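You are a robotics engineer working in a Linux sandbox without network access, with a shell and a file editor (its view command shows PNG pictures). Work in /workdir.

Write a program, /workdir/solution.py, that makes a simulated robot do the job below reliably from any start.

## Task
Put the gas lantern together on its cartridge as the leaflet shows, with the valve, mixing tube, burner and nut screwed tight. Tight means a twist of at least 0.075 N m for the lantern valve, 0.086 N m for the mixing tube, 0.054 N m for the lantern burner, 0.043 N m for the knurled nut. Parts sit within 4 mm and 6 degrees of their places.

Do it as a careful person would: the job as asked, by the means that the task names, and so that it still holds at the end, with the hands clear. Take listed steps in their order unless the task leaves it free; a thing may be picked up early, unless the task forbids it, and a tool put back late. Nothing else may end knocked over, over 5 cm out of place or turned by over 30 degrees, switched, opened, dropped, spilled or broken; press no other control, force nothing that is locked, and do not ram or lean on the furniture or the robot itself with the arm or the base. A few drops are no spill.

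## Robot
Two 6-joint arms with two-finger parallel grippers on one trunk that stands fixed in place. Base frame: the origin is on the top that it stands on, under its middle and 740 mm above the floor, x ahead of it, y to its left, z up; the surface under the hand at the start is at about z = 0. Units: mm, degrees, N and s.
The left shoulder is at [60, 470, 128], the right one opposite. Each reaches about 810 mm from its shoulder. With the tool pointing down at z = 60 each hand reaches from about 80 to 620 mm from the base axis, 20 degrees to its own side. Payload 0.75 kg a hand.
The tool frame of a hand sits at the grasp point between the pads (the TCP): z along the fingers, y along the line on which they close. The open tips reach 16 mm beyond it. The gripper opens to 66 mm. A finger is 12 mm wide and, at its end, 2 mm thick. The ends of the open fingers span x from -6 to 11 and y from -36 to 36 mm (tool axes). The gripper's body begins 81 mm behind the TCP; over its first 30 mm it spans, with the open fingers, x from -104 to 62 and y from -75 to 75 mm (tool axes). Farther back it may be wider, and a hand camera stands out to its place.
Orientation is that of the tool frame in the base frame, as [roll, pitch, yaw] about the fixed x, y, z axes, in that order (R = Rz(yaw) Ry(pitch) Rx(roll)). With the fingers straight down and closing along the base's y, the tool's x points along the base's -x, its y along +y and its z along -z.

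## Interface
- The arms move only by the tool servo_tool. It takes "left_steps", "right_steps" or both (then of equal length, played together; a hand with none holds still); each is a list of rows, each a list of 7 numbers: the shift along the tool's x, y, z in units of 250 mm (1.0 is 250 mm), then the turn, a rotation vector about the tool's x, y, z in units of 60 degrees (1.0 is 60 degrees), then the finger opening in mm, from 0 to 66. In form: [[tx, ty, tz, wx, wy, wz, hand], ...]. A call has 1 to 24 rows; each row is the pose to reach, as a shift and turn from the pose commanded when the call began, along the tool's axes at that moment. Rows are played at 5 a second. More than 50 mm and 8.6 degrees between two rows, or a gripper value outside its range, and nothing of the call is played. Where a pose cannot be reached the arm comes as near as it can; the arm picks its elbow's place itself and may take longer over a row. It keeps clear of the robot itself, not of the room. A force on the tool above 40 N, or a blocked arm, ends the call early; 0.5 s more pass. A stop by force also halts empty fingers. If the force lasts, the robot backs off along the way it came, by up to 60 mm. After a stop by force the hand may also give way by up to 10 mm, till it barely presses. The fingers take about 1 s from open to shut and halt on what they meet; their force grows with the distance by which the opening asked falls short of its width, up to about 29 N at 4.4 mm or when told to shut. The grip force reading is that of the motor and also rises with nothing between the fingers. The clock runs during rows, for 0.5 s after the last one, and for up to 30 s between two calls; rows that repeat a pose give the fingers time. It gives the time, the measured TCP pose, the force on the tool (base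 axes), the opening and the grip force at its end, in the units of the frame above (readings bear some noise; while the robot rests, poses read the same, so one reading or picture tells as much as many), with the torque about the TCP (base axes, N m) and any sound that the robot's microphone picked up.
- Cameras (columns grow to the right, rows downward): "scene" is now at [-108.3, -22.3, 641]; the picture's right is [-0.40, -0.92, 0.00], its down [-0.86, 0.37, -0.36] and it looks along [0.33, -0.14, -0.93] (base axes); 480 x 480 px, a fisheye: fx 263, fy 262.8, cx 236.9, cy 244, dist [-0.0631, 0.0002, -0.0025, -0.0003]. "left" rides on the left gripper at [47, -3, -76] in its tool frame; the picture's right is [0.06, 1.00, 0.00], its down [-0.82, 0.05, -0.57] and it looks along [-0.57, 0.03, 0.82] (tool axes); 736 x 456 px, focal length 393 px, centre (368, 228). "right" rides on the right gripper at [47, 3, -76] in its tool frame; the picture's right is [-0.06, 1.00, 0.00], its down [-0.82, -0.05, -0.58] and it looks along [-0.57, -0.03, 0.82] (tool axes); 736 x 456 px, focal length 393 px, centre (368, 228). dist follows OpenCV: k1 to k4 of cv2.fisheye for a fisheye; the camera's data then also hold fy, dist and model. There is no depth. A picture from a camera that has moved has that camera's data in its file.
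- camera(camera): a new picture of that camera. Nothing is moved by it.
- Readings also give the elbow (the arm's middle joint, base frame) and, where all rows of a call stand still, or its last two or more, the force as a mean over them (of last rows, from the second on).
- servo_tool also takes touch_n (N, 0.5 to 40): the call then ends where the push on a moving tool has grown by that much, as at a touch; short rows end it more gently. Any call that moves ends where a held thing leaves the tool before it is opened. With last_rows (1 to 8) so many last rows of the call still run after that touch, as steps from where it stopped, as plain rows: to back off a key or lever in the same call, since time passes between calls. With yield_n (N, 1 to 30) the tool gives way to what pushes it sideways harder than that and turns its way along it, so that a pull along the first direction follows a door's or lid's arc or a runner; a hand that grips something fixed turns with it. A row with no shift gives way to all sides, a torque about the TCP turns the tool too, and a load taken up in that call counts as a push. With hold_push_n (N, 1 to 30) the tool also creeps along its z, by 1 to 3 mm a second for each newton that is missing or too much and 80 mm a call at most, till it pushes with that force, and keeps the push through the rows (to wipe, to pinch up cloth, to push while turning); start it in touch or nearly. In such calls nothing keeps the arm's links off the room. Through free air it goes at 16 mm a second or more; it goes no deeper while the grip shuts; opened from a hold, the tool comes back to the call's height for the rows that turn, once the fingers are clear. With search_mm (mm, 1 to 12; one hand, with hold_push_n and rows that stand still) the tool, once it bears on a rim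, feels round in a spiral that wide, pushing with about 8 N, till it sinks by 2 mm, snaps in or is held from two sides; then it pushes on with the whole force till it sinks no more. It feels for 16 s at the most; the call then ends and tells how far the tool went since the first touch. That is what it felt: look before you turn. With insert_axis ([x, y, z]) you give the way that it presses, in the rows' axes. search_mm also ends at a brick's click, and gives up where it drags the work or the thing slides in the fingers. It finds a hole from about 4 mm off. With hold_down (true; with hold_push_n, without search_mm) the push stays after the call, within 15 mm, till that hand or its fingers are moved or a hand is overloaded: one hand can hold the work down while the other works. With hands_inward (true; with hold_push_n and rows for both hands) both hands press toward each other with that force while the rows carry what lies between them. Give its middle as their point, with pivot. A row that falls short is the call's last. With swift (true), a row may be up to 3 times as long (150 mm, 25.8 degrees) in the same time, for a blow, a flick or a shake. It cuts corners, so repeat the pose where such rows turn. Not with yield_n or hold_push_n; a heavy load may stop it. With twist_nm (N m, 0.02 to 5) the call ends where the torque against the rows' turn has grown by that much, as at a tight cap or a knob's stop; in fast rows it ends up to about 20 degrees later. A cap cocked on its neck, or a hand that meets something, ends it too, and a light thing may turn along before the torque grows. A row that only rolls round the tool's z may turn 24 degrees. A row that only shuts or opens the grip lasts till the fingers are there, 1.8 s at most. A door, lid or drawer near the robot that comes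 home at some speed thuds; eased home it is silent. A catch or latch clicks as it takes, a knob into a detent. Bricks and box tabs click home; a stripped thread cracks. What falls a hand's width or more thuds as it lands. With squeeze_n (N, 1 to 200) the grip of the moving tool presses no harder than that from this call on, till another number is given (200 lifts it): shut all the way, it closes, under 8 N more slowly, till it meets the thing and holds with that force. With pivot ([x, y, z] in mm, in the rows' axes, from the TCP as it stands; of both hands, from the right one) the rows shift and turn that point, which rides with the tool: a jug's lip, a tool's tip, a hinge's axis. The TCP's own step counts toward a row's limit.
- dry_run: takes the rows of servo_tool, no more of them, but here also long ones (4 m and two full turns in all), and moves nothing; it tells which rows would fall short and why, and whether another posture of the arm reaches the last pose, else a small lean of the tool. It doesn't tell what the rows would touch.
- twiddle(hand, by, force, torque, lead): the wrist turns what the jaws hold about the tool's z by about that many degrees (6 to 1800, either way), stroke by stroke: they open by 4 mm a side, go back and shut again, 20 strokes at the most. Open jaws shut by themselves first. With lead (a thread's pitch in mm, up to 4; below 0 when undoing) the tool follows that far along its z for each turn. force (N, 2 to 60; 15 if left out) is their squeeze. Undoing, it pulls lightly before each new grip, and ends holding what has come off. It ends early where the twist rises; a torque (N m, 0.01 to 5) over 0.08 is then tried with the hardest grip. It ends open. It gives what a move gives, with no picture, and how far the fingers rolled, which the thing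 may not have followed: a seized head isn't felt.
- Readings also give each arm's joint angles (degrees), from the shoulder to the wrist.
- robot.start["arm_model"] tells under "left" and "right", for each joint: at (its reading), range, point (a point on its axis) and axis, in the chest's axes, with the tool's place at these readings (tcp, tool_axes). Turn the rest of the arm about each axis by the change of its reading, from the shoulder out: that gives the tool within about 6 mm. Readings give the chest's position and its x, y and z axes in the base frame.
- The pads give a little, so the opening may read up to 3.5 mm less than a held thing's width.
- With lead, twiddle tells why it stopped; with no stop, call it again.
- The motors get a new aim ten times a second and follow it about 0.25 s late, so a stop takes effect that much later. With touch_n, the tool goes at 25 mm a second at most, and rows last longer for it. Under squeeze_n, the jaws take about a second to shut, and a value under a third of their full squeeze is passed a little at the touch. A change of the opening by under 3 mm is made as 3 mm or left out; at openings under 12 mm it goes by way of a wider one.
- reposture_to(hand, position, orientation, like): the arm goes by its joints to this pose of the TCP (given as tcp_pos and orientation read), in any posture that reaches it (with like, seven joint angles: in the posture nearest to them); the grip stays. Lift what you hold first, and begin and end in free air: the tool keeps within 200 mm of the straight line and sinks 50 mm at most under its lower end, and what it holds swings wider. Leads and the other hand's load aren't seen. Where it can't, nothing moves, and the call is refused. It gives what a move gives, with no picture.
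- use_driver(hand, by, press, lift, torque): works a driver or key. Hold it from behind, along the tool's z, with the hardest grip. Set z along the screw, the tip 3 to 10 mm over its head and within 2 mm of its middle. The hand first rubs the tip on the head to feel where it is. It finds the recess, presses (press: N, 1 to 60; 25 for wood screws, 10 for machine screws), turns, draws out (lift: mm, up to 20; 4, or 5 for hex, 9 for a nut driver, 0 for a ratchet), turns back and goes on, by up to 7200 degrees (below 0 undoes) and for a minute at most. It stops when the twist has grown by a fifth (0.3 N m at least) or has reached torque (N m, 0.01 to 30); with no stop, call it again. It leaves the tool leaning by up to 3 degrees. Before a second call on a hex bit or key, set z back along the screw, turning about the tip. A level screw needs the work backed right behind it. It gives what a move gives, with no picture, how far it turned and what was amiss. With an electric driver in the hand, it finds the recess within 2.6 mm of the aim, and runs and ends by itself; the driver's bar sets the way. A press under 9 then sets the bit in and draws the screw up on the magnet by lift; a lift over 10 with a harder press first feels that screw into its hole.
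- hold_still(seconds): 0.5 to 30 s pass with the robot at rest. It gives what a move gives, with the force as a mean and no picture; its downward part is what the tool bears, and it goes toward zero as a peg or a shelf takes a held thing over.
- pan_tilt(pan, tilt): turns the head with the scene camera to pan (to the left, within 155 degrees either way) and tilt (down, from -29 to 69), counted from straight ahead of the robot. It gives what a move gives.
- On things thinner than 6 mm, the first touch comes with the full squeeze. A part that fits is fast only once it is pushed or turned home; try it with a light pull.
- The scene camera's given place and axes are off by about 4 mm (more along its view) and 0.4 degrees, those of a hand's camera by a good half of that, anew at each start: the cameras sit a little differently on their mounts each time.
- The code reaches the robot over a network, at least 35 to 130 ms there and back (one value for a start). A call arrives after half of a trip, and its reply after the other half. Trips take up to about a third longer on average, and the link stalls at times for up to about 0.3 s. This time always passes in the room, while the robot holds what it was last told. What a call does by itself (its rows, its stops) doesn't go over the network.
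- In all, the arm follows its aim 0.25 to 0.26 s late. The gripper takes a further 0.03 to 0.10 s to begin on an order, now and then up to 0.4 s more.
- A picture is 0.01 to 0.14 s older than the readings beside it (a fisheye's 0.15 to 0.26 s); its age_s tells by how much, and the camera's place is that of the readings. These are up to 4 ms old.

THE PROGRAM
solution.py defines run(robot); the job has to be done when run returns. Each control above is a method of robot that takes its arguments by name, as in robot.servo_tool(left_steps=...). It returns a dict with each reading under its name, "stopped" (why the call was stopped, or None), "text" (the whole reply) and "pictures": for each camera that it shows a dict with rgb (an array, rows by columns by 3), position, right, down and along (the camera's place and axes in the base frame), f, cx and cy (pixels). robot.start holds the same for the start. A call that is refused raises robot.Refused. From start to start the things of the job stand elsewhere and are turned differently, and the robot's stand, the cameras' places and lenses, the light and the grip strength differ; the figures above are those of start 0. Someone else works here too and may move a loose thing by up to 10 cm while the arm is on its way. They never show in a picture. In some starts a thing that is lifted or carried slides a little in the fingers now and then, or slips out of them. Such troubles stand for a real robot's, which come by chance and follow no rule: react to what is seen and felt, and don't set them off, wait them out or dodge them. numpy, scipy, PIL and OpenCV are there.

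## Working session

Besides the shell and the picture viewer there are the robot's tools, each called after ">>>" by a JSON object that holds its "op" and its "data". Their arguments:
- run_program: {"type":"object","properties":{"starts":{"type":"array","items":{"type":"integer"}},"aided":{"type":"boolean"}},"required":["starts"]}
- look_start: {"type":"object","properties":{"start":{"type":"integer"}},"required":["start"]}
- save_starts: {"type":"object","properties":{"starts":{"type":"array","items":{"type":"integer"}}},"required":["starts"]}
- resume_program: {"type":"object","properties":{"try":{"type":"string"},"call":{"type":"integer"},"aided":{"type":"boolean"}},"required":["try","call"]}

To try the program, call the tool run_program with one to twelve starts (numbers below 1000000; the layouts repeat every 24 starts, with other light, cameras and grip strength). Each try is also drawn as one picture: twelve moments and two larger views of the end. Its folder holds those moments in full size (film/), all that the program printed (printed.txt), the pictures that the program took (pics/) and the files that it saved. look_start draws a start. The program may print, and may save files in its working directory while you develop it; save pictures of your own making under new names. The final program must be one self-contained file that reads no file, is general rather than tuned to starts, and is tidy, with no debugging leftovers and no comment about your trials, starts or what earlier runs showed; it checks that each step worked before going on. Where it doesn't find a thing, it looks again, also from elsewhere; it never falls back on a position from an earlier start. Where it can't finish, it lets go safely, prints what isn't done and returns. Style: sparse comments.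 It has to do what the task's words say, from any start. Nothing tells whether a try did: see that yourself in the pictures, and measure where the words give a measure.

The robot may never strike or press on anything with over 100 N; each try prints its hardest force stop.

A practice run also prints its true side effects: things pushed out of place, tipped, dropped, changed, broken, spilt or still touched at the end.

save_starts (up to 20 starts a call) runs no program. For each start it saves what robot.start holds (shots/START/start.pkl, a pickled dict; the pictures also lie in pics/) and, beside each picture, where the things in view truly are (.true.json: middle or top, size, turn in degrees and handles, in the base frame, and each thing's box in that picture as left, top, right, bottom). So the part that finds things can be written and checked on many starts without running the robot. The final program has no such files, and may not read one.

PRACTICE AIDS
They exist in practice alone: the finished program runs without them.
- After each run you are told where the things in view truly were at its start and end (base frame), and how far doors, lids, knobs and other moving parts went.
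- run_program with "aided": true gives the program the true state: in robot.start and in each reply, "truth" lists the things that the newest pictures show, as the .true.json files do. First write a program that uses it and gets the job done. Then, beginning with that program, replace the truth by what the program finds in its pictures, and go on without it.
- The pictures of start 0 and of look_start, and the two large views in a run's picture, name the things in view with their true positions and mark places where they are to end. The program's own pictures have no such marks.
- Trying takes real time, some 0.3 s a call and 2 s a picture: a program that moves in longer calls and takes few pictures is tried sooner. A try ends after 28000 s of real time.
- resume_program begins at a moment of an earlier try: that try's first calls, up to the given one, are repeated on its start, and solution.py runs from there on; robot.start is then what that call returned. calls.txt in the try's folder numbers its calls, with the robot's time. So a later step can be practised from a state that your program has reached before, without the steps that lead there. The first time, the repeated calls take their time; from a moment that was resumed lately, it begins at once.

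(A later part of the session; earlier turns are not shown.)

```bash
cd /workdir; cat src/c_arm.py
```

```text
# ---------------------------------------------------------------- arms

SHOULDER, ROLL = np.eye(6)[[1, 5]]
STIFFNESS = 2e5  # of the shoulder, N mm a radian


class Trouble(Exception):
    """A step did not work."""


def hand_axes(heading, lean=0.):
    """Fingers down, the camera looking toward heading; lean tips the fingers that way."""
    return rot(heading * UP) @ rot([0, -lean, 0]) @ np.diag([-1, 1, -1.])


class Arm:
    """One arm. Joint angles are as read; poses are true ones, as far as the filter knows them."""
    JOINTS = [0, 1, 3, 4, 5, 6]

    def __init__(self, robot, est, side):
        self.robot, self.est, self.side = robot, est, side
        model, chest = robot.start['arm_model'][side], np.array(robot.start['chest position'])
        self.zero = np.radians(model['at'])[self.JOINTS]
        self.points, self.axes = np.array(model['point'])[self.JOINTS] + chest, unit(np.array(model['axis'])[self.JOINTS])
        self.home = pose(model['tcp'] + chest, squared(model['tool_axes']))
        self.low, self.high = np.radians(model['range'])[self.JOINTS].T + np.array([[3 * DEG], [-3 * DEG]])
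        self.low[2] = 22 * DEG
        self.shoulder, self.sense = self.points[1], np.sign(self.axes[0, 2])
        self.base = Frame(est, sigma=np.array([6, 2, 1, .1 * DEG, .2 * DEG, 0]))
        self.slot = est.claim()
        est.forget(self.slot, np.array([.6, .6, .6, 1.5, 2.5, 3]) * DEG)
        self.tool = Frame(est, self)
        self.held, self.parked, self.view = None, False, None
        self.read(robot.start)
        self.aim, self.opening = self.q + self.friction(self.q)[0], min(self.width, 66.)
        mount = inv(self.chain(self.q)[0]) @ View(robot.start['pictures'][side]).given
        self.eye = Frame(est, self.tool, mount, spread(2, 2.5, .25, .25))

    def chain(self, q):
        """The nominal tool pose, and a point and the direction of each joint's axis."""
        R, t, P, A = np.eye(3), np.zeros(3), np.zeros((6, 3)), np.zeros((6, 3))
        for j in range(6):
            P[j], A[j] = R @ self.points[j] + t, R @ self.axes[j]
            R = R @ rot(self.axes[j] * (q[j] - self.zero[j]))
            t = P[j] - R @ self.points[j]
        return pose(t, R) @ self.home, P, A

    def slopes(self, q):
        T, P, A = self.chain(q)
        return T, np.c_[np.cross(A, T[:3, 3] - P), A].T

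    def locate(self):
        B, J = self.base.locate()
        T, P, A = self.chain(self.q + self.est.x[self.slot])
        A = A @ B[:3, :3].T
        J[:, self.slot] = np.c_[np.cross(apply(B, P), A), A].T
        return B @ T, J

    def at(self, q):
        return self.base.local @ self.chain(q + self.est.x[self.slot])[0]

    def solve(self, T, seed=None):
        """The joint angles that put the tool at T, or None."""
        T, offsets = inv(self.base.local) @ T, self.est.x[self.slot]
        if seed is None:
            waist = self.radial(T[:3, 3] - 200 * T[:3, 2])
            seed = np.r_[self.sense * waist, np.radians([10, 80, 0, 90]), self.sense * wrap(waist - bearing(-T[:3, 0]))]
        q = seed.copy()
        for _ in range(14):
            now, J = self.slopes(q + offsets)
            miss = gap(T, now)
            if np.abs(miss * [1, 1, 1, 300, 300, 300]).max() < .02:
                return q
            step = np.linalg.lstsq(J, miss, rcond=None)[0]
            q = np.clip(q + step / max(1, np.abs(step).max() / .5), self.low, self.high)
        return None

    def within_reach(self, T):
        """T, with the tool leaning outward about its finger tips if the arm needs that."""
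        tips = apply(T, 16 * UP)
        for lean in range(0, 40, 2):
            leaning = pose(tips, rot(lean * DEG * toward(self.radial(tips) - np.pi / 2))) @ pose(-tips) @ T
            if self.solve(leaning) is not None:
                return leaning
        raise Trouble('out of reach')

    def radial(self, point):
        return bearing(point - self.shoulder)

    def read(self, reply):
        """Takes in a reply; the tool's pose sharpens the rounded joint angles."""
        self.reply, self.width = reply, reply[self.side + '_gripper_width']
        roll, pitch, yaw = np.radians(reply[self.side + '_orientation'])
        told = pose(reply[self.side + '_tcp_pos'], rot([0, 0, yaw]) @ rot([0, pitch, 0]) @ rot([roll, 0, 0]))
        q = np.radians(reply[self.side + '_joint angles'])[self.JOINTS]
        T, J = self.slopes(q)
        weight = 1 / spread(.1, .1, .04, .04)
        self.q = q + np.linalg.lstsq(np.vstack([J * weight[:, None], np.eye(6) / (.035 * DEG)]),
                                     np.r_[gap(told, T) * weight, np.zeros(6)], rcond=None)[0]
        self.est.forget(self.tool.slot, spread(.12, .15, .035, .035))

    def friction(self, q):
        """Middle and half width of the band by which each joint trails its command."""
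        reach = np.linalg.norm((self.chain(q)[1][4] - self.shoulder)[:2])
        return (np.array([0, .45 - .0037 * reach, -.38, 0, 0, 0]) * DEG,
                np.array([.08, .22 + .0019 * reach, .17, .13, .06, .12]) * DEG)

    def send(self, aims, opening=None, **options):
        """Commands the joints along aims."""
        if opening is not None:
            self.opening = float(np.clip(opening, 0, 66))
        rows = []
        for a, b in zip([self.aim] + list(aims), aims):
            rates = np.array([self.slopes(q)[1] @ (b - a) for q in np.linspace(a, b, 5)])
            n = int(max(np.linalg.norm(rates[:, :3], axis=1).max() / 38, np.abs(b - a)[:5].max() / (5 * DEG),
                        np.linalg.norm(rates[:, 3:], axis=1).max() / (7 * DEG))) + 1
            rows += [a + (b - a) * (k + 1) / n for k in range(n)]
        for k in range(0, len(rows), 24):
            back = inv(self.chain(self.aim)[0])
            steps = [gap(back @ self.chain(q)[0], np.eye(4)) for q in rows[k:k + 24]]
            steps = [[*(d[:3] / 250).tolist(), *(d[3:] / (60 * DEG)).tolist(), self.opening] for d in steps]
            self.read(self.robot.servo_tool(**{self.side + '_steps': steps}, **options))
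            self.aim = rows[k:k + 24][-1]
            if self.reply['stopped']:
                self.aim = self.q.copy()
                raise Trouble(self.reply['stopped'])

    def follow(self, path, opening=None):
        """Leads the joints along path, commanding ahead of their friction."""
        begin = last = self.q
        aims = []
        for q in path:
            middle, half = self.friction(q)
            side = np.sign(q - last) * (np.abs(q - last) > .04 * DEG)
            if not aims:
                aims.append(last + self.friction(last)[0] + side * half)
            aims.append(q + middle + side * half)
            begin, last = last, q
        self.send(aims + aims[-1:], opening)
        miss = (self.q - last) * (np.abs(last - begin) > .3 * DEG)
        self.aim = self.aim + miss * np.clip(np.abs(miss) / DEG, .25, 1)

    def glide(self, T, step=12.):
        """Goes straight to T."""
        start, path = self.at(self.q), [self.q]
        d = gap(T, start)
        n = int(max(np.linalg.norm(d[:3]) / step, np.linalg.norm(d[3:]) / (6 * DEG))) + 1
        for k in range(n):
            path.append(self.solve(moved(start, d * (k + 1) / n), path[-1]))
            if path[-1] is None:
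                raise Trouble('out of reach')
        self.follow(path[1:])

    def poise(self, T, point=(0, 0, 0), lift=4., aside=.5, tries=4):
        """Gets ready to come down to T by the shoulder alone; a fading shake frees the other joints of friction."""
        goal = self.solve(T, self.q)
        if goal is None:
            raise Trouble('out of reach')
        J = self.slopes(goal)[1]
        hover = goal + SHOULDER * lift / J[2, 1]
        shake = np.array([.35, 0, .6, -.6 * np.sign(J[:2, 0] @ J[:2, 3]), -.7 * np.sign(J[:2, 2] @ J[:2, 4]), .4]) * DEG
        for _ in range(tries):
            middle, half = self.friction(goal)
            off = hover[1] - self.q[1]
            rows = [hover + middle + SHOULDER * np.sign(off) * half[1]] * 2 if abs(off * J[2, 1]) > 1.5 else []
            self.send(rows + [hover + middle + k * shake for k in (1, -.85, .7, -.55, .4, -.3, .2, -.1, 0)])
            self.aim = self.aim + .8 * (self.q - hover) * (1 - SHOULDER * (.6 if rows else 1))
            miss = apply(T, np.array(point)) - apply(self.at(self.q + SHOULDER * (goal[1] - self.q[1])), np.array(point))
            log('   poise', miss, (self.q - hover) / DEG)  #D
            if np.linalg.norm(miss[:2]) < aside and abs((hover[1] - self.q[1]) * J[2, 1]) < lift - 1:
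                break

    def sink(self, depth, push=0., rows=4):
        """Lowers the tool by the shoulder alone; what it meets is pressed by about push (N) more."""
        lever = self.slopes(self.q)[1][2, 1]
        middle, half = self.friction(self.q)
        edge = self.q[1] + middle[1] + half[1]
        ends = np.linspace(edge, edge - (depth + push * lever ** 2 / STIFFNESS) / lever, rows)
        self.send([self.aim + SHOULDER * (end - self.aim[1]) for end in [*ends, ends[-1]]])

    def roll(self, angle, step=20 * DEG, **options):
        """Turns the hand about its own z; tells why it stopped early, if it did."""
        n = int(np.ceil(abs(angle) / step))
        for k in range(0, n, 22):
            turns = angle / n * np.arange(1, min(22, n - k) + 1)
            steps = [[0, 0, 0, 0, 0, float(turn / (60 * DEG)), self.opening] for turn in [*turns, turns[-1]]]
            self.read(self.robot.servo_tool(**{self.side + '_steps': steps}, **options))
            self.aim = self.aim + ROLL * self.sense * turns[-1]
            if self.reply['stopped']:
                self.aim = self.q.copy()
                return self.reply['stopped']
        return None

    def ease(self):
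        """Stops pressing."""
        self.send([self.q + self.friction(self.q)[0]] * 2)

    def grip(self, opening, rows=5, **options):
        self.send([self.aim] * rows, opening, **options)

    def body(self, opening=None):
        """Points that outline the fingers and the hand, in the tool frame."""
        half = (self.opening if opening is None else opening) / 2
        fingers = [(x, s * (half + y), z) for s in (1, -1) for z, xs, y in
                   ((16, (-2, 8), 2), (-2, (-9, 12), 10), (-21, (-16, 0, 17), 19), (-45, (-24, -7, 10, 28), 26),
                    (-65, (-24, -7, 10, 28), 34)) for x in xs]
        rail = [(x, y, -81) for x in range(-36, 37, 18) for y in np.linspace(-75, 75, 9)]
        spine = [(x, y, -81) for x in (-104, -87, -70, -53, 62) for y in (-34, -17, 0, 17, 34)]
        upper = [(x, y, z) for x, y in ((-36, 75), (36, 75), (0, 75), (-104, 34), (-104, 0), (62, 34), (62, 0))
                 for y in {y, -y} for z in (-115, -150)]
        return np.array(fingers + rail + spine + upper + [(47, y, -68) for y in (-18, 0, 18)] + [(0, 0, -200)], float)
```

```bash
cd /workdir; cat src/d_cell.py
```

```text
# ---------------------------------------------------------------- the table

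STANDING = spread(0, .15, .1, 0)
FAINT = {'guard': .1, 'globe': .19}


class Part(Frame):
    def __init__(self, est, name):
        super().__init__(est)
        self.name, self.shape = name, SHAPES[name]
        self.found = self.done = False
        self.leads, self.last, self.misses = [], None, 0

    @property
    def foot(self):
        return self.T[:3, 3]

    @property
    def middle(self):
        return apply(self.T, self.shape.height / 2 * UP)

    @property
    def slack(self):
        """How far it may have moved unseen: on the table, on another part or in the fingers."""
        if self.parent is None:
            return np.diag(spread(2, .1, .05, 2))
        if isinstance(self.parent, Part):
            return np.diag(spread(1, 1.5, 1.2, 2))
        lever = np.eye(6)
        lever[:3, 3:] = -skew(self.local[:3, 3] - 14 * UP)
        return lever * np.r_[1.5, .3, 1.5, np.radians([.8, 2, .8])]

    def lose(self):
        self.found, self.misses, self.last = False, 0, self.foot * [1, 1, 0]
        self.leads = [(1, self.last)]


def seen_as(T, sigma):
    """The covariance, in a camera's axes, of deviations in the axes of T."""
    M = np.kron(np.eye(2), T[:3, :3]) * sigma
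    return M @ M.T


def fit_noise(shape, T):
    """What a fitted pose may be off by through the shape's model."""
    sight, size = T[:3, 3] * .003, max(2 * shape.radius, shape.height)
    noise = np.diag(np.r_[[.08] * 3, [.12 / size] * 3] ** 2)
    noise[:3, :3] += np.outer(sight, sight)
    return noise


class Cell:
    """The robot and what it knows of the table."""

    def __init__(self, robot):
        self.robot, self.est = robot, Filter()
        self.arms = [Arm(robot, self.est, side) for side in ('left', 'right')]
        self.parts = {name: Part(self.est, name) for name in SHAPES}
        self.cartridge = self.parts['cartridge']
        self.leaflet = self.table = None

    # ---- looking

    def snap(self, arm):
        view = View(self.robot.camera(camera=arm.side)['pictures'][arm.side])
        doubt = np.trace(self.est.P[arm.slot, arm.slot])
        self.est.loosen(arm.tool.slot, np.r_[[150 * doubt] * 3, [doubt / 2] * 3])
        fingers = Fingers(arm.width)
        T, H = self.est.relative(arm.eye, arm.tool)
        if arm.held is None and arm.width > 15:
            fit = self.best_fit(view, fingers, [(T, H @ self.est.P @ H.T + np.diag(spread(.1, .1, .05, .05) ** 2))])
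            if fit and fit.score > .45:
                self.est.absorb(arm.eye, arm.tool, fit, np.diag(spread(.2, .2, .15, .15) ** 2), 40)
        view.cover([apply(inv(arm.eye.local), outline) for outline in fingers.outlines])
        view.maps, view.arm, arm.view = None, arm, view
        return view

    def best_fit(self, view, shape, guesses, others=()):
        """The best fit for any of the guesses, each a pose and its covariance."""
        tries = sorted(((score, start, T, cov) for T, cov in guesses
                        for score, start in scan(view, shape, T, cov, others)), key=lambda t: -t[0])
        fits = [Fit(view, shape, start, T, cov, others) for _, start, T, cov in tries[:5]]
        return max((fit for fit in fits if fit.count >= 20), key=lambda fit: fit.merit, default=None)

    def in_front(self, view, part, T):
        """The known parts that may hide a part at T."""
        back, others = inv(view.arm.eye.T), []
        middle = apply(T, part.shape.height / 2 * UP)
        for other in self.parts.values():
            if other.found and other is not part:
                S = back @ other.T
                centre = apply(S, other.shape.height / 2 * UP)
                sizes = sum(np.hypot(p.shape.radius, p.shape.height / 2) / np.linalg.norm(c)
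                            for p, c in ((part, middle), (other, centre)))
                if np.linalg.norm(unit(centre) - unit(middle)) < sizes * 1.2:
                    others.append((other.shape, S))
        return others

    def in_sight(self, view, part, spot=None):
        """The share of a part's edges that the view would show."""
        T = inv(view.arm.eye.T) @ (part.T if spot is None else pose(spot))
        middle = apply(T, part.shape.height / 2 * UP)
        if middle[2] < 40 or np.abs(view.project(middle) / view.size - .5).max() > .75:
            return 0.
        whole = len(view.outline(part.shape, T, 6)[0])
        return view.outline(part.shape, T, 6, self.in_front(view, part, T))[3].sum() / max(whole, 1)

    def convincing(self, part, fit, least=.33):
        return fit is not None and fit.score > least + 1.2 / np.sqrt(fit.count) - FAINT.get(part.name, 0)

    def track(self, view, part):
        """Measures a part near where it is expected; tells whether it was seen there."""
        eye, mover = view.arm.eye, self.cartridge if part.done else part
        T, H = self.est.relative(eye, part)
        noise, others = fit_noise(part.shape, T), self.in_front(view, part, T)
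        cov, slack, scale = H @ self.est.P @ H.T + noise, H[:, mover.slot] @ mover.slack, 1
        fit = self.best_fit(view, part.shape, [(T, cov + slack @ slack.T)], others)
        if not self.convincing(part, fit, .55):
            far = self.best_fit(view.halved(), part.shape, [(T, cov + 12 * slack @ slack.T)], others)
            far = far and self.best_fit(view, part.shape, [(far.T, cov + slack @ slack.T)], others)
            if self.convincing(part, far, .47) and (fit is None or far.score > fit.score + .06):
                fit, scale = far, 3.5
        if not self.convincing(part, fit):
            return False
        if not self.est.absorb(eye, part, fit, noise, 25):
            if not self.convincing(part, fit, .45):
                return False
            self.est.loosen(mover.slot, scale * mover.slack)
            self.est.absorb(eye, part, fit, noise)
        part.misses = 0
        return True

    def discover(self, view, part, spots, reach=14.):
        """Looks for a part standing on the table near any of the spots."""
        eye, guesses = view.arm.eye, []
        sigma = STANDING + spread(reach, yaw=6 * (part.name == 'holder'))
        part.found = False
        for spot in spots:
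            for yaw in range(0, 180, 20 if part.name == 'holder' else 180):
                part.put(None, pose(spot, rot(yaw * DEG * UP)), sigma)
                T, H = self.est.relative(eye, part)
                guesses.append((T, H @ self.est.P @ H.T + fit_noise(part.shape, T)))
        fit = self.best_fit(view, part.shape, guesses)
        if not self.convincing(part, fit, .47) or fit.share < .6 or fit.count < 30:
            return None
        T = eye.T @ fit.T
        if self.occupied(T[:3, 3], part.shape.radius - 5) or self.screened(view, T[:3, 3]):
            return None
        part.put(None, pose(T[:3, 3] * [1, 1, 0], rot(bearing(T[:, 0]) * UP)), sigma * [2, 2, 1, 1, 1, 1])
        part.found = self.est.absorb(eye, part, fit, fit_noise(part.shape, fit.T), 40)
        return fit if part.found else None

    def screened(self, view, spot):
        """Tells whether the mast or the leaflet stands between the camera and a spot."""
        return self.room(np.linspace(spot + 10 * UP, view.arm.eye.T[:3, 3], 30), []) < 0

    def occupied(self, spot, radius):
        return any(p.found and p.parent is None and np.linalg.norm((p.foot - spot)[:2]) < p.shape.radius + radius
                   for p in self.parts.values())

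    def overview(self, parts):
        """Ranks the places where the scene camera may show each of the parts."""
        view = View(self.robot.camera(camera='scene')['pictures']['scene'])
        back = inv(view.given)
        self.table = np.median(view.tint(apply(back, np.mgrid[0:400:15, -400:400:15, :1].reshape(3, -1).T)), 0)
        if self.leaflet is None:
            self.leaflet = find_leaflet(view, self.table)
        tiles = [np.array([x, y, 0.]) for x in range(-90, 480, 70) for y in range(-490, 491, 70)]
        for part in parts:
            leads = []
            for tile in tiles:
                for yaw in range(0, 90, 30 if part.name == 'holder' else 90):
                    T = back @ pose(tile, rot(yaw * DEG * UP))
                    leads += [(score - .15 * off_colour(view, part.name, S, self.table), (view.given @ S)[:3, 3] * [1, 1, 0])
                              for score, S in scan(view, part.shape, T, seen_as(back, np.array([17, 16, 0, 0, 0, 0])))]
            if part.last is not None:
                leads = [(score + .1 * (np.linalg.norm(spot - part.last) < 125), spot) for score, spot in leads]
                fair = sorted(score for score, _ in leads)[-8]
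                leads += [(fair, part.last + 56 * spot) for spot in [0 * UP, *CIRCLE[::2], *1.75 * CIRCLE[1::2]]]
            part.leads = []
            for score, spot in sorted(leads, key=lambda lead: -lead[0]):
                if all(np.linalg.norm(spot - other) > 28 for _, other in part.leads) and self.room(spot[None] + 12 * UP, []) > 5:
                    part.leads.append((score, spot))

    def survey(self, parts):
        """Looks at the best leads with the hands till the parts are found."""
        for _ in range(6 + len(parts)):
            for part in parts:
                part.leads = [(s, spot) for s, spot in part.leads if not self.occupied(spot, part.shape.radius - 8)]
            missing = sorted((part for part in parts if part.leads and not part.found), key=lambda p: -p.leads[0][0])
            if not missing:
                break
            part, tried = missing[0], missing[0].leads[0]
            arms = sorted(self.arms, key=lambda arm: np.linalg.norm(tried[1] - arm.shoulder))
            for arm in arms:
                if not arm.held and self.face(arm, tried[1] + part.shape.height / 2 * UP, 205 + part.shape.height / 2):
                    view = self.snap(arm)
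                    self.refresh(view)
                    for other in missing:
                        self.check_leads(view, other)
                    break
            part.leads = [lead for lead in part.leads if lead is not tried]

    def check_leads(self, view, part):
        back = inv(view.arm.eye.T)
        near = [lead for lead in part.leads[:40] if np.linalg.norm(apply(back, lead[1])) < 360
                and self.in_sight(view, part, lead[1]) > .8][:5]
        if near and not self.discover(view, part, [spot for _, spot in near]):
            part.leads = [(score - .1 * any(spot is s for _, s in near), spot) for score, spot in part.leads]
            part.leads.sort(key=lambda lead: -lead[0])

    def refresh(self, view, but=None):
        """Measures the known parts on the table that the view shows well; notes those that are gone."""
        for part in self.parts.values():
            if part.found and part.parent is None and part is not but:
                distance, share = np.linalg.norm(part.foot - view.arm.eye.T[:3, 3]), self.in_sight(view, part)
                if distance < 380 and share > .6 and not self.screened(view, part.foot) and not self.track(view, part):
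                    part.misses += distance < 330 and share > .8
                    if part.misses > 1:
                        log('GONE', part.name)  #D
                        part.lose()

    def calibrate(self, arm):
        """Looks at the cartridge from several sides to learn the arm's errors."""
        part, seen = self.cartridge, 0
        for spin, lean, opening in ((0, 0, 66), (65, 0, 50), (-65, 0, 40), (0, 22, 60), (30, 10, 66), (-30, 10, 66)):
            if seen == 4 or not (part.found or part.leads):
                break
            spot = part.foot if part.found else part.leads[0][1]
            if not self.face(arm, spot + 60 * UP, 250, [spin], [lean, lean + 15], opening):
                continue
            view = self.snap(arm)
            if (part.found and self.track(view, part)) or self.discover(view, part, [spot]):
                seen += 1
            elif len(part.leads) > 1 and spin < 0:
                part.leads.pop(0)
        if seen < 3:
            raise Trouble('the cartridge was not found')

    # ---- moving

    def obstacles(self, *ignored):
        """Upright cylinders (x, y, radius, foot, top) around everything that stands about."""
        rows = [(*arm.shoulder[:2], radius, 0, top) for arm in self.arms for radius, top in ((100, 45), (60, 165))]
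        for part in self.parts.values():
            if part in ignored or any(part is arm.held for arm in self.arms):
                continue
            if part.found:
                x, y, z = part.foot
                tiers = TIERS.get(part.name, [(part.shape.radius, part.shape.height)])
                rows += [(x, y, radius, z, z + top) for radius, top in tiers]
            elif part.leads:
                rows.append((*part.leads[0][1][:2], part.shape.radius + 12, 0, part.shape.height))
        return rows

    def room(self, P, obstacles):
        """The least distance of the points from the obstacles, the mast and the leaflet."""
        least = np.min(np.hypot(P[:, 0] + .25 * P[:, 2], P[:, 1]) - 42)
        if self.leaflet is not None:
            x, y, z = apply(inv(self.leaflet), P).T
            least = min(least, np.max([np.abs(x) - 218, .45 * z - .89 * y - 8, y - 200, z - 272], 0).min())
        if obstacles:
            x, y, radius, foot, top = np.array(obstacles).T[:, :, None]
            aside, above = np.hypot(P[:, 0] - x, P[:, 1] - y) - radius, np.maximum(P[:, 2] - top, foot - P[:, 2])
            least = min(least, np.maximum(aside, above).min())
        return least

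    def hull(self, arm, opening=None):
        """Points that outline a hand with its load, in the tool frame."""
        if arm.held is None:
            return arm.body(opening)
        shape = arm.held.shape
        load = np.vstack([CIRCLE * shape.radius + z * shape.height * UP for z in (0, .5, 1)] + [[0, 0, 0]])
        return np.vstack([arm.body(arm.width), apply(arm.held.local, load)])

    def travel(self, arm, T, opening=None):
        """Takes the hand to T through free air, by the way that leaves most room."""
        goal = arm.solve(T)
        if goal is None:
            raise Trouble('out of reach')
        for other in self.arms:
            if other is not arm:
                self.park(other)
        hull, obstacles = self.hull(arm, max(arm.opening, opening or 0)), self.obstacles()

        def room(q):
            P = apply(arm.at(q), hull)
            return min(self.room(P, obstacles), P[:, 2].min())

        def stations(q):
            S, found = arm.at(q), [[]]
            inward, level = -toward(arm.radial(S[:3, 3])), max(arm.at(arm.q)[2, 3], T[2, 3]) + 20 - S[2, 3]
            for up, back in ((50, 0), (110, 0), (level, 0), (0, 110), (50, 130), (180, 0), (110, 200)):
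                via = arm.solve(pose(up * UP + back * inward) @ S, q)
                if via is not None:
                    found.append([via])
            return found

        def length(path):
            return sum(np.abs(b - a)[:5].max() for a, b in zip(path, path[1:]))

        ends, best = (room(arm.q), room(goal)), (-np.inf, None)
        for path in sorted(([arm.q] + a + b + [goal] for a in stations(arm.q) for b in stations(goal)), key=length):
            way = np.vstack([np.linspace(a, b, int(np.abs(b - a).max() / (3 * DEG)) + 2)[1:] for a, b in zip(path, path[1:])])
            spare = np.inf
            for q in way:
                wanted = min(35, *(end + 60 * np.abs(q - e)[:5].max() for end, e in zip(ends, (arm.q, goal))))
                spare = min(spare, room(q) - wanted)
                if spare < best[0]:
                    break
            if spare > best[0]:
                best = (spare, path)
            if spare > -3:
                break
        path = best[1]
        ease = goal + (path[-2] - goal) * min(.5, 1.2 * DEG / np.abs(path[-2] - goal).max(initial=1e-6))
        arm.parked = False
        log('   travel spare %.0f via %d' % (best[0], len(path) - 2))  #D
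        arm.follow([via for via in path[1:-1] for _ in range(2)] + [ease, goal], opening)

    def park(self, arm):
        if not arm.parked:
            arm.parked = True
            others = [(other, other.parked) for other in self.arms if other is not arm]
            for other, _ in others:
                other.parked = True
            self.travel(arm, pose(arm.shoulder * [1, 1, 0] + [190, 0, 250], hand_axes(0)))
            for other, parked in others:
                other.parked = parked
            arm.parked = True

    def face(self, arm, point, distance, spins=(0, 40, -40, 80, -80), leans=(0, 15, 30), opening=66):
        """Takes the camera to where it shows a point between the fingers; tells whether there is such a place."""
        hull, obstacles = self.hull(arm, opening), self.obstacles()
        target = arm.eye.local[:3, 3] + distance * np.array([-.42, 0, .91])
        for lean in leans:
            for spin in spins:
                R = hand_axes(arm.radial(point) + spin * DEG, lean * DEG)
                T = pose(point - R @ target, R)
                P = apply(T, hull)
                if self.room(P, obstacles) > 25 and P[:, 2].min() > 110 and arm.solve(T) is not None:
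                    self.travel(arm, T, opening)
                    return True
        return False


TIERS = {'cartridge': [(76, 10), (57, 62), (42, 78), (18, 86), (5, 95)], 'valve': [(36, 26), (16, 30), (8, 44)],
         'holder': [(31, 12), (7, 25)], 'tube': [(14, 28), (7, 55)], 'burner': [(12, 19), (7, 94)],
         'shield': [(33, 3), (11, 14)], 'hood': [(47, 5), (32, 9), (18, 25)]}
```

```bash
cd /workdir; cat src/e_job.py; cat src/z_debug.py; cat dev/x6.py
```

```text
# ---------------------------------------------------------------- the job

class Step:
    """How a part is held and where it goes.

    The finger tips take it at the height tips, side from its axis, and then read width. It is centred on the part
    onto; its foot has to find its way in at the heights gates and ends at home. twist (N m) makes a thread tight.
    """

    def __init__(self, onto, tips, width, opening, gates, home, twist=0., side=0., squeeze=200, leans=(0, 15, 30, 45)):
        self.onto, self.tips, self.width, self.opening, self.side = onto, tips, width, opening, side
        self.gates, self.home, self.twist, self.squeeze, self.leans = gates, home, twist, squeeze, np.radians(leans)
        self.rest = home + 3.2 * (twist > 0)

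    def tool(self, foot, heading, lean):
        R, x = hand_axes(heading, lean), 7.5 * np.sin(lean)
        return pose(foot + (self.tips + (7.5 - x) * np.sin(lean)) * UP + R @ [-x, self.side, -16], R)


LEAFLET = {
    'valve': Step('cartridge', 32.5, 14.9, 30, [95], 86, twist=.075),
    'jet': Step('valve', 10, 11, 26, [129.5], 120.5),
    'seat': Step('valve', 9.5, 1.1, 16, [141.5, 129.5], 116.3, side=40.9),
    'tube': Step('valve', 9, 26.6, 42, [141.5, 129.5], 119.2, twist=.086),
    'burner': Step('tube', 6, 23, 40, [174], 165.2, twist=.054),
    'mantle': Step('burner', 10, 27.3, 42, [259], 184, squeeze=4),
    'guard': Step('seat', 61, 3, 16, [130.5, 124.5], 118.5, side=36.2, leans=(45, 55, 65)),
    'globe': Step('seat', 77, 58.5, 66, [190.5, 124.8], 118.5, squeeze=20, leans=(15, 30, 45, 55, 65)),
    'shield': Step('burner', 5.5, 21.4, 38, [259], 218.5),
    'hood': Step('burner', 15, 35.2, 52, [259], 226),
    'nut': Step('burner', 3.5, 25, 40, [259], 250, twist=.043),
}
FEELERS = [0 * UP, 0 * UP, *1.7 * CIRCLE[[0, 6, 2, 8, 4, 10]], *3.2 * CIRCLE[[1, 7, 3, 9, 5, 11]]]


class Job(Cell):
    def stack(self):
        return [self.cartridge] + [part for part in self.parts.values() if part.parent is self.cartridge]

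    def top(self):
        return max(part.foot[2] + part.shape.height for part in self.stack())

    def axis(self, part, z):
        """The point at the height z on the axis that a part is to be centred on."""
        base = self.parts[LEAFLET[part.name].onto]
        return apply(base.T, (z - base.foot[2]) * UP)

    # ---- planning

    def best_heading(self, arm, part, foot, lean, lift, ignored, headings=None):
        """The best rating and heading with which the arm can hold a part at foot and raise it by lift."""
        step, radial, best = LEAFLET[part.name], arm.radial(foot), (-np.inf, None)
        hull, obstacles = arm.body(step.opening), self.obstacles(part, *ignored)
        for heading in radial + np.arange(-165, 166, 15) * DEG if headings is None else headings:
            T = step.tool(foot, heading, lean)
            P = apply(T, hull)
            room = min(P[hull[:, 2] < -30, 2].min(), *(self.room(P + z * UP, obstacles) for z in (0, 30, 60)))
            rating = min(room, 22) - 3 * abs(wrap(heading - radial)) - 6 * lean
            if room > 0 and rating > best[0]:
                ends = [arm.solve(raised(T, z)) for z in (0, lift)]
                if all(q is not None for q in ends):
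                    strain = max(6 * abs(q[3]) + 20 * max(40 * DEG - q[2], 0) for q in ends)
                    best = max(best, (rating - strain, heading))
        return best

    def plan(self, part):
        """The arm that is to take a part, its lean, and its headings at the part and at the lantern."""
        step, best = LEAFLET[part.name], (-np.inf, None)
        flats = bearing(part.T[:, 0]) + np.arange(6) * np.pi / 3 if part.name == 'jet' else None
        near = self.stack() if part.parent is self.cartridge else [part.parent]
        for arm in self.arms:
            for lean in step.leans:
                there = self.best_heading(arm, part, self.axis(part, step.home), lean, self.top() - step.home + 16,
                                          self.stack())
                if there[0] + 22 > best[0]:
                    here = self.best_heading(arm, part, part.foot, lean, 20, near, flats)
                    rating = here[0] + there[0] - 6 * (step.twist * lean > 0)
                    if rating > best[0]:
                        best = (rating, (arm, lean, here[1], there[1]))
        if best[1] is None:
            raise Trouble('no arm can take it to the lantern')
        log('plan', part.name, '%.1f' % best[0], best[1][0].side, np.degrees(best[1][1:]))  #D
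        return best[1]

    def holding(self, arm, foot, heading):
        """The tool pose that has the held part upright at foot."""
        local = arm.held.local
        up = local[:3, 2]
        side = unit(np.array([0, 1., 0]) - up[1] * up)
        R = rot(heading * UP) @ np.array([np.cross(side, up), side, up])
        return pose(foot - R @ local[:3, 3], R)

    def marks(self, view):
        """The firm parts of the lantern that a view shows best, each with its share in sight."""
        shares = [(self.in_sight(view, part), part) for part in self.stack()
                  if part is self.cartridge or part.done and part.name not in FAINT]
        return sorted((pair for pair in shares if pair[0] > .15), key=lambda pair: -pair[0])[:3]

    def vantage(self, arm, T, heading):
        """A pose beside T from which the camera shows the lantern past the load."""
        now, best = arm.q, (-np.inf, T)
        hull, obstacles = self.hull(arm), self.obstacles()
        for distance in arm.held.shape.radius + np.array([25, 70, 130, 200]):
            for turn in np.radians([0, 40, -40, 80, -80]):
                S = pose(-distance * toward(heading + turn)) @ T
                q = arm.solve(S)
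                if q is not None and self.room(apply(S, hull), obstacles) > 10:
                    arm.q = q
                    rating = min(sum(share for share, _ in self.marks(arm.view)), 1.3) - distance / 250
                    arm.q = now
                    best = max(best, (rating, S), key=lambda pair: pair[0])
        log('   vantage %.2f' % best[0], best[1][:3, 3] - T[:3, 3])  #D
        return best[1]

    # ---- handling

    def watch(self, arm, part):
        """Measures a part and the lantern in a new picture; tells for each whether it was seen."""
        view = self.snap(arm)
        if part is arm.held:
            self.est.loosen(part.slot, .2 * part.slack)
            return self.track(view, part), any([self.track(view, mark) for _, mark in self.marks(view)])
        lantern = any([self.track(view, mark) for _, mark in self.marks(view)])
        return self.track(view, part), lantern

    def straddle(self, arm, part, heading, lean):
        """Brings the open fingers down around a part."""
        step, holder = LEAFLET[part.name], self.parts['holder']
        sought, high = holder if part.parent is holder else part, max(part.shape.height - step.tips + 8, 20)
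        above = raised(step.tool(part.foot, heading, lean), high) @ pose(-40 * UP)
        self.travel(arm, arm.within_reach(above), step.opening)
        for z in (high, 5):
            view = self.snap(arm)
            if not self.track(view, sought):
                self.withdraw(arm, 50)
                sought.lose()
                raise Trouble('it is not where it was')
            if z == high:
                self.refresh(view, sought)
            arm.glide(arm.within_reach(raised(step.tool(part.foot, heading, lean), z)), 8)

    def close_on(self, arm, part, heading, lean):
        step = LEAFLET[part.name]
        T = step.tool(part.foot, heading, lean)
        arm.poise(T, (0, 0, 14))
        arm.sink(arm.at(arm.q)[2, 3] - T[2, 3])
        arm.ease()
        arm.grip(0, 7, squeeze_n=step.squeeze)
        log('   closed', gap(arm.at(arm.q), T)[:3], 'width', arm.width)  #D
        if abs(arm.width - step.width) > 2.5:
            arm.grip(step.opening)
            self.withdraw(arm, part.shape.height - step.tips + 30)
            raise Trouble('the fingers did not get hold of it')
        held = inv(arm.tool.T) @ part.T
        held[1, 3] = -step.side
        part.put(arm.tool, held, .6 * spread(1, 1, 1, 1))
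        self.est.loosen(part.slot, .7 * part.slack)
        arm.held, arm.grasp = part, arm.width

    def take(self, arm, part, heading, lean):
        self.straddle(arm, part, heading, lean)
        part.last = part.foot
        self.close_on(arm, part, heading, lean)
        self.withdraw(arm, 35)
        seen = self.track(self.snap(arm), part)
        log('held', seen, part.local[:3, 3], np.degrees(np.arcsin(part.local[:2, 2])), 'width', arm.width, tru(part.name))  #D
        if not seen and part.name not in FAINT:
            raise Trouble('it is not seen in the hand')

    def withdraw(self, arm, distance):
        """Takes an empty hand back along its fingers, and a load straight up till it is clear of the lantern."""
        T = arm.at(arm.q)
        if arm.held is None:
            arm.glide(arm.within_reach(T @ pose(-distance * UP)))
            return
        if np.linalg.norm((arm.held.foot - self.cartridge.foot)[:2]) < 25:
            distance = max(self.top() + 12 - arm.held.foot[2], 1)
        arm.glide(arm.within_reach(raised(T, distance)))

    def lower(self, arm, part, heading):
        """Brings the held part down the lantern's axis till it rests."""
        step, shift = LEAFLET[part.name], FEELERS[0]

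        def aim(z):
            return self.holding(arm, self.axis(part, z) + shift, heading)

        self.travel(arm, self.vantage(arm, arm.within_reach(aim(self.top() + 14)), heading))
        held, lantern = self.watch(arm, part)
        show(self, arm, 'vantage %s %s' % (held, lantern))  #D
        if not held:
            raise Trouble('it is not seen in the hand')
        if not lantern:
            self.cartridge.lose()
            raise Trouble('the lantern is not where it was')
        arm.glide(arm.within_reach(raised(arm.at(arm.q), max(self.top() + 12 - part.foot[2], 1))))
        arm.glide(arm.within_reach(aim(self.top() + 11)))
        for gate in step.gates:
            if part.foot[2] > gate + 16:
                arm.glide(aim(gate + 6), 6)
            self.watch(arm, part)
            for shift in FEELERS:
                arm.poise(aim(gate), part.local[:3, 3])
                arm.sink(part.foot[2] - gate + 5, 1)
                show(self, arm, 'gate')  #D
                if part.foot[2] < gate - 2.5:
                    break
                arm.glide(aim(gate + 5))
                self.watch(arm, part)
            else:
                raise Trouble('it does not go on')
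        if part.foot[2] > step.rest + 12:
            self.watch(arm, part)
            if part.foot[2] > step.gates[-1] - 1:
                raise Trouble('it slid in the fingers')
            arm.glide(aim(step.rest + 6), 6)
            arm.poise(aim(step.rest), part.local[:3, 3], tries=1)
        arm.sink(max(part.foot[2] - step.rest, 0), 2.5)
        show(self, arm, 'rests')  #D

    def release(self, arm):
        """Opens the fingers on the part, which then counts to the lantern."""
        part, step = arm.held, LEAFLET[arm.held.name]
        T, arm.held = inv(self.cartridge.T) @ part.T, None
        play = 1.2 if part.name in FAINT else .3
        part.put(self.cartridge, pose(T[2, 3] * UP, rot(bearing(T[:, 0]) * UP)), spread(play, 1.5, .6))
        self.est.loosen(self.cartridge.slot, spread(.7))
        arm.ease()
        arm.grip(step.opening)

    def leave(self, arm, part):
        self.release(arm)
        self.withdraw(arm, min(part.shape.height - LEAFLET[part.name].tips, 50) + 22)

    def tighten(self, arm, step):
        """Turns the held part on by one stroke; tells whether it got tight."""
        end = 162 * DEG
        arm.sink(0, 5)
        for _ in range(5):
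            if end - arm.sense * arm.q[5] < 3 * DEG or not arm.roll(end - arm.sense * arm.q[5], 7 * DEG, twist_nm=.09):
                break
            arm.sink(0, 10)
            for _ in range(4):
                arm.roll(1.2 * DEG)
                twist = self.robot.hold_still(seconds=.5)[arm.side + '_wrist_torque'][2]
                show(self, arm, 'twist %.2f' % twist)  #D
                if twist > 1.5 * step.twist + .05:
                    return True
        show(self, arm, 'stroke')  #D
        return False

    def screw(self, arm, part):
        """Turns a part that rests on its thread clockwise, stroke by stroke, till it is tight."""
        step, foot = LEAFLET[part.name], part.foot
        if arm.held and not (np.abs(part.local[:2, 2]).max() < 1.5 * DEG and abs(part.local[0, 3]) < 2):
            self.leave(arm, part)
        if not arm.held:
            rating, heading, arm = max(((*self.best_heading(arm, part, foot, 0, 6, self.stack()), arm)
                                        for arm in self.arms), key=lambda choice: choice[0])
            if heading is None:
                raise Trouble('no arm can turn it')
            self.straddle(arm, part, heading, 0)
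            self.close_on(arm, part, heading, 0)
        for _ in range(7):
            try:
                tight = self.tighten(arm, step)
            finally:
                self.release(arm)
            if tight:
                self.withdraw(arm, min(part.shape.height - step.tips, 50) + 22)
                return arm
            arm.roll(-168 * DEG - arm.sense * arm.q[5])
            self.watch(arm, part)
            log('   now at', part.local[:3, 3], tru(part.name), tru('cartridge'))  #D
            self.close_on(arm, part, bearing(-arm.at(arm.q)[:, 0]), 0)
        self.leave(arm, part)
        raise Trouble('it does not get tight')

    def inspect(self, arm, part):
        """Looks at a part on the lantern, from other sides too if need be; tells whether it is home."""
        step, seen = LEAFLET[part.name], False
        for spins in (None, (0, 25, -25), (45, 25), (-45, -25)):
            distance = 165 + self.top() - part.middle[2] + part.shape.radius / 2
            if spins is None or self.face(arm, part.middle, distance, spins, (15, 30, 45, 60)):
                if self.watch(arm, part)[0]:
                    seen, T = True, part.local
                    log('inspect', T[:3, 3] - step.home * UP, np.degrees(T[:2, 2]), tru(part.name), tru('cartridge'))  #D
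                    if abs(T[2, 3] - step.home) < 2.2 and np.hypot(*T[:2, 3]) < 3.2 and T[2, 2] > np.cos(4 * DEG):
                        return True
        if not seen:
            part.lose()
        return False

    # ---- the whole

    def search(self):
        """Looks for all parts that are not known."""
        missing = [part for part in self.parts.values() if not part.found and part.name != 'jet']
        if not missing:
            return
        for arm in self.arms:
            self.park(arm)
        self.overview(missing)
        if self.cartridge.last is None and not self.cartridge.found:
            for arm in self.arms:
                self.calibrate(arm)
        self.survey([part for part in missing if part.name != 'globe'])
        self.survey([part for part in missing if part.name == 'globe'])
        state(self)  #D

    def mount(self, part):
        step = LEAFLET[part.name]
        self.search()
        needed = self.parts['holder'] if part.parent is self.parts['holder'] else part
        if not (needed.found and self.cartridge.found):
            raise Trouble('it was not found' if self.cartridge.found else 'the cartridge was not found')
        arm = next((arm for arm in self.arms if arm.held), None)
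        if step.twist and part.parent is self.cartridge and part.local[2, 3] < step.rest + 1.5:
            arm = self.arms[0]
        else:
            if arm is None:
                arm, lean, here, arm.heading = self.plan(part)
                self.take(arm, part, here, lean)
                part.found = True
                checkpoint(self, part.name + '_held')  #D
            self.lower(arm, part, arm.heading)
        if step.twist:
            arm = self.screw(arm, part)
        else:
            self.leave(arm, part)
        if not self.inspect(arm, part):
            raise Trouble('it does not sit right')
        part.done = True

    def recover(self):
        """Frees the hands after a step has failed, and finds out whether a load is still held."""
        for arm in self.arms:
            part = arm.held
            if part is None:
                continue
            if arm.width > arm.grasp - 1:
                self.withdraw(arm, 20)
                continue
            over = np.linalg.norm((part.foot - self.cartridge.foot)[:2]) < 15
            self.leave(arm, part)
            if over:
                part.put(self.cartridge, pose(LEAFLET[part.name].rest * UP), spread(.5, 1.5, .6))
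                self.inspect(arm, part)
            else:
                part.lose()

    def assemble(self):
        self.parts['jet'].put(self.parts['holder'], pose(4 * UP), spread(.1, .2, .3))
        for name in LEAFLET:
            part = self.parts[name]
            for _ in range(4):
                if part.done:
                    break
                try:
                    self.mount(part)
                    checkpoint(self, name)  #D
                except Trouble as trouble:
                    print('%s: %s' % (name, trouble))
                    trouble_seen(self, name, trouble)  #D
                    self.recover()
            if not part.done:
                return


# ================================================================ debug only
import pickle, time, os
np.set_printoptions(suppress=True, precision=2, linewidth=220)
NAMES={'cartridge':'gas cartridge','valve':'lantern valve','holder':'jet holder','seat':'globe seat','tube':'mixing tube','burner':'lantern burner','mantle':'mesh mantle','guard':'wire guard','globe':'glass globe','shield':'heat shield','hood':'lantern hood','nut':'knurled nut','jet':'gas jet'}
LOGF=open('log.txt','w')
def log(*a):
    print('[%d]'%Spy.n,*a,file=LOGF,flush=True)
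class Spy:
    n=0; pic=0; truth={}
    def __init__(s,r): s.r=r; s.start=r.start; s.Refused=r.Refused; s.take(r.start)
    def take(s,out):
        for t in out.get('truth') or []: Spy.truth[t['name']]=dict(t,call=Spy.n)
    def __getattr__(s,k):
        f=getattr(s.r,k)
        def call(**kw):
            out=f(**kw); Spy.n+=1; s.take(out)
            if k=='camera': Spy.pic+=1
            else:
                extra=[l for l in out['text'].split('\n') if l and l.split(':')[0] not in out]
                if extra or out.get('stopped'): log('   REPLY',k,out.get('stopped'),extra)
            return out
        return call
def tru(name):
    t=Spy.truth.get(NAMES[name]); return t and 'T(%s z%s y%s t%s @%s)'%(t['centre'][:2],t['foot_top_z'],t['yaw'],t['tilt'],t['call'])
_snap=Cell.snap; _best=Cell.best_fit; _absorb=Filter.absorb
CUR={}
def flush():
    if CUR: cv2.imwrite('v%03d.jpg'%CUR['n'],CUR['im'][...,::-1],[cv2.IMWRITE_JPEG_QUALITY,75]); CUR.clear()
def snap(self,arm):
    flush(); return _snap(self,arm)
def best_fit(self,view,shape,guesses,others=(),**kw):
    t0=time.process_time(); fit=_best(self,view,shape,guesses,others,**kw); name=next((n for n,s in SHAPES.items() if s is shape),'fingers')
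    if view.size[0]<400: return fit
    if not CUR: CUR.update(n=Spy.n,im=cv2.resize(np.clip(view.rgb*1.3,0,255).astype(np.uint8),None,fx=2,fy=2,interpolation=cv2.INTER_CUBIC))
    if fit:
        X,u,_,seen=view.outline(shape,fit.T,4,others)
        for x in (u[seen]+.5)*2-.5: cv2.circle(CUR['im'],(int(x[0]*8),int(x[1]*8)),7,(255,0,255) if fit.score>.4 else (0,255,255),-1,cv2.LINE_AA,3)
        fit.tag='%s score %.2f n %d share %.2f d %.0f (%.1fs)'%(name,fit.score,fit.count,fit.share,np.linalg.norm(fit.T[:3,3]),time.process_time()-t0)
        if name!='fingers': log('   fit',fit.tag)
    else: log('   fit',name,'none')
    return fit
def absorb(self,eye,frame,fit,noise,gate=np.inf):
    T=self.relative(eye,frame)[0]; ok=_absorb(self,eye,frame,fit,noise,gate); d=gap(self.relative(eye,frame)[0],T); R=eye.T[:3,:3]
    if hasattr(frame,'name') or not ok: log('      ->',getattr(frame,'name',fit.tag),ok,'surprise %.1f'%self.surprise,'moved',R@d[:3],R@d[3:]/DEG)
    return ok
Cell.snap=snap; Cell.best_fit=best_fit; Filter.absorb=absorb
def state(c):
    for a in c.arms:
        sd=np.sqrt(np.diag(c.est.P)); k=np.r_[1,1,1,[1/DEG]*3]
        log(a.side,'off',c.est.x[a.slot]/DEG,'sd',sd[a.slot]/DEG,'base',c.est.x[a.base.slot]*k,'eye',c.est.x[a.eye.slot]*k,'sd',sd[a.eye.slot]*k)
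    for p in c.parts.values():
        if not p.done and p.name!='jet': log('   ',p.name,p.foot[:2] if p.found else 'MISSING',tru(p.name))
def checkpoint(c,tag):
    r=c.robot; c.robot=None
    views=[a.view for a in c.arms]
    for a in c.arms: a.view=None; a.robot=None; a.reply={k:v for k,v in a.reply.items() if k!='pictures'}
    class P(pickle.Pickler):
        def persistent_id(s,o):
            if isinstance(o,type) and o.__name__ in ('Cell','Job','Arm','Part','Frame','Filter'): return 'c:'+o.__name__
            for n,sh in SHAPES.items():
                if o is sh: return 's:'+n
    with open('cp_%s.pkl'%tag,'wb') as f: P(f).dump((Spy.n,c))
    log('CHECKPOINT',tag); c.robot=r
    for a,v in zip(c.arms,views): a.robot=r; a.view=v
def restore(data,robot):
    import io,base64,zlib
    class U(pickle.Unpickler):
        def persistent_load(s,k): return globals()[k[2:]] if k[0]=='c' else SHAPES[k[2:]]
    Spy.n,c=U(io.BytesIO(zlib.decompress(base64.b64decode(data)))).load(); c.robot=robot
    for a in c.arms: a.robot=robot
    return c
def show(c,arm,tag=''):
    r=arm.reply; s=arm.side
    f=arm.held.foot-c.axis(0) if arm.held else arm.at(arm.q)[:3,3]-c.axis(0)
    log(tag,'foot',f,'lag1 %.1f'%((arm.aim-arm.q)[1]/DEG),'q6 %.1f'%(arm.q[5]/DEG),'Mz',r[s+'_wrist_torque'][2],'w',arm.width,*(['in',arm.held.local[:3,3],np.degrees(np.arcsin(arm.held.local[:2,2])),tru(arm.held.name)] if arm.held and 'vantage' in tag else []))
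def trouble_seen(c,name,trouble):
    import traceback
    log('TROUBLE',name,trouble,'<',' '.join(f.name for f in traceback.extract_tb(trouble.__traceback__)),'w',[a.width for a in c.arms])
    if Spy.truth:
        c.robot.camera(camera='scene'); log('   truth',tru(name),tru('cartridge'))
def run(robot):
    robot=Spy(robot)
    try:
        c=restore(CP,robot) if 'CP' in globals() else Job(robot)
        c.assemble()
        for a in c.arms: c.park(a)
        robot.camera(camera='scene')
        log('END',[n for n in LEAFLET if not c.parts[n].done],'cpu',time.process_time())
        for n in NAMES: log('   ',n,tru(n))
    finally: flush()
```

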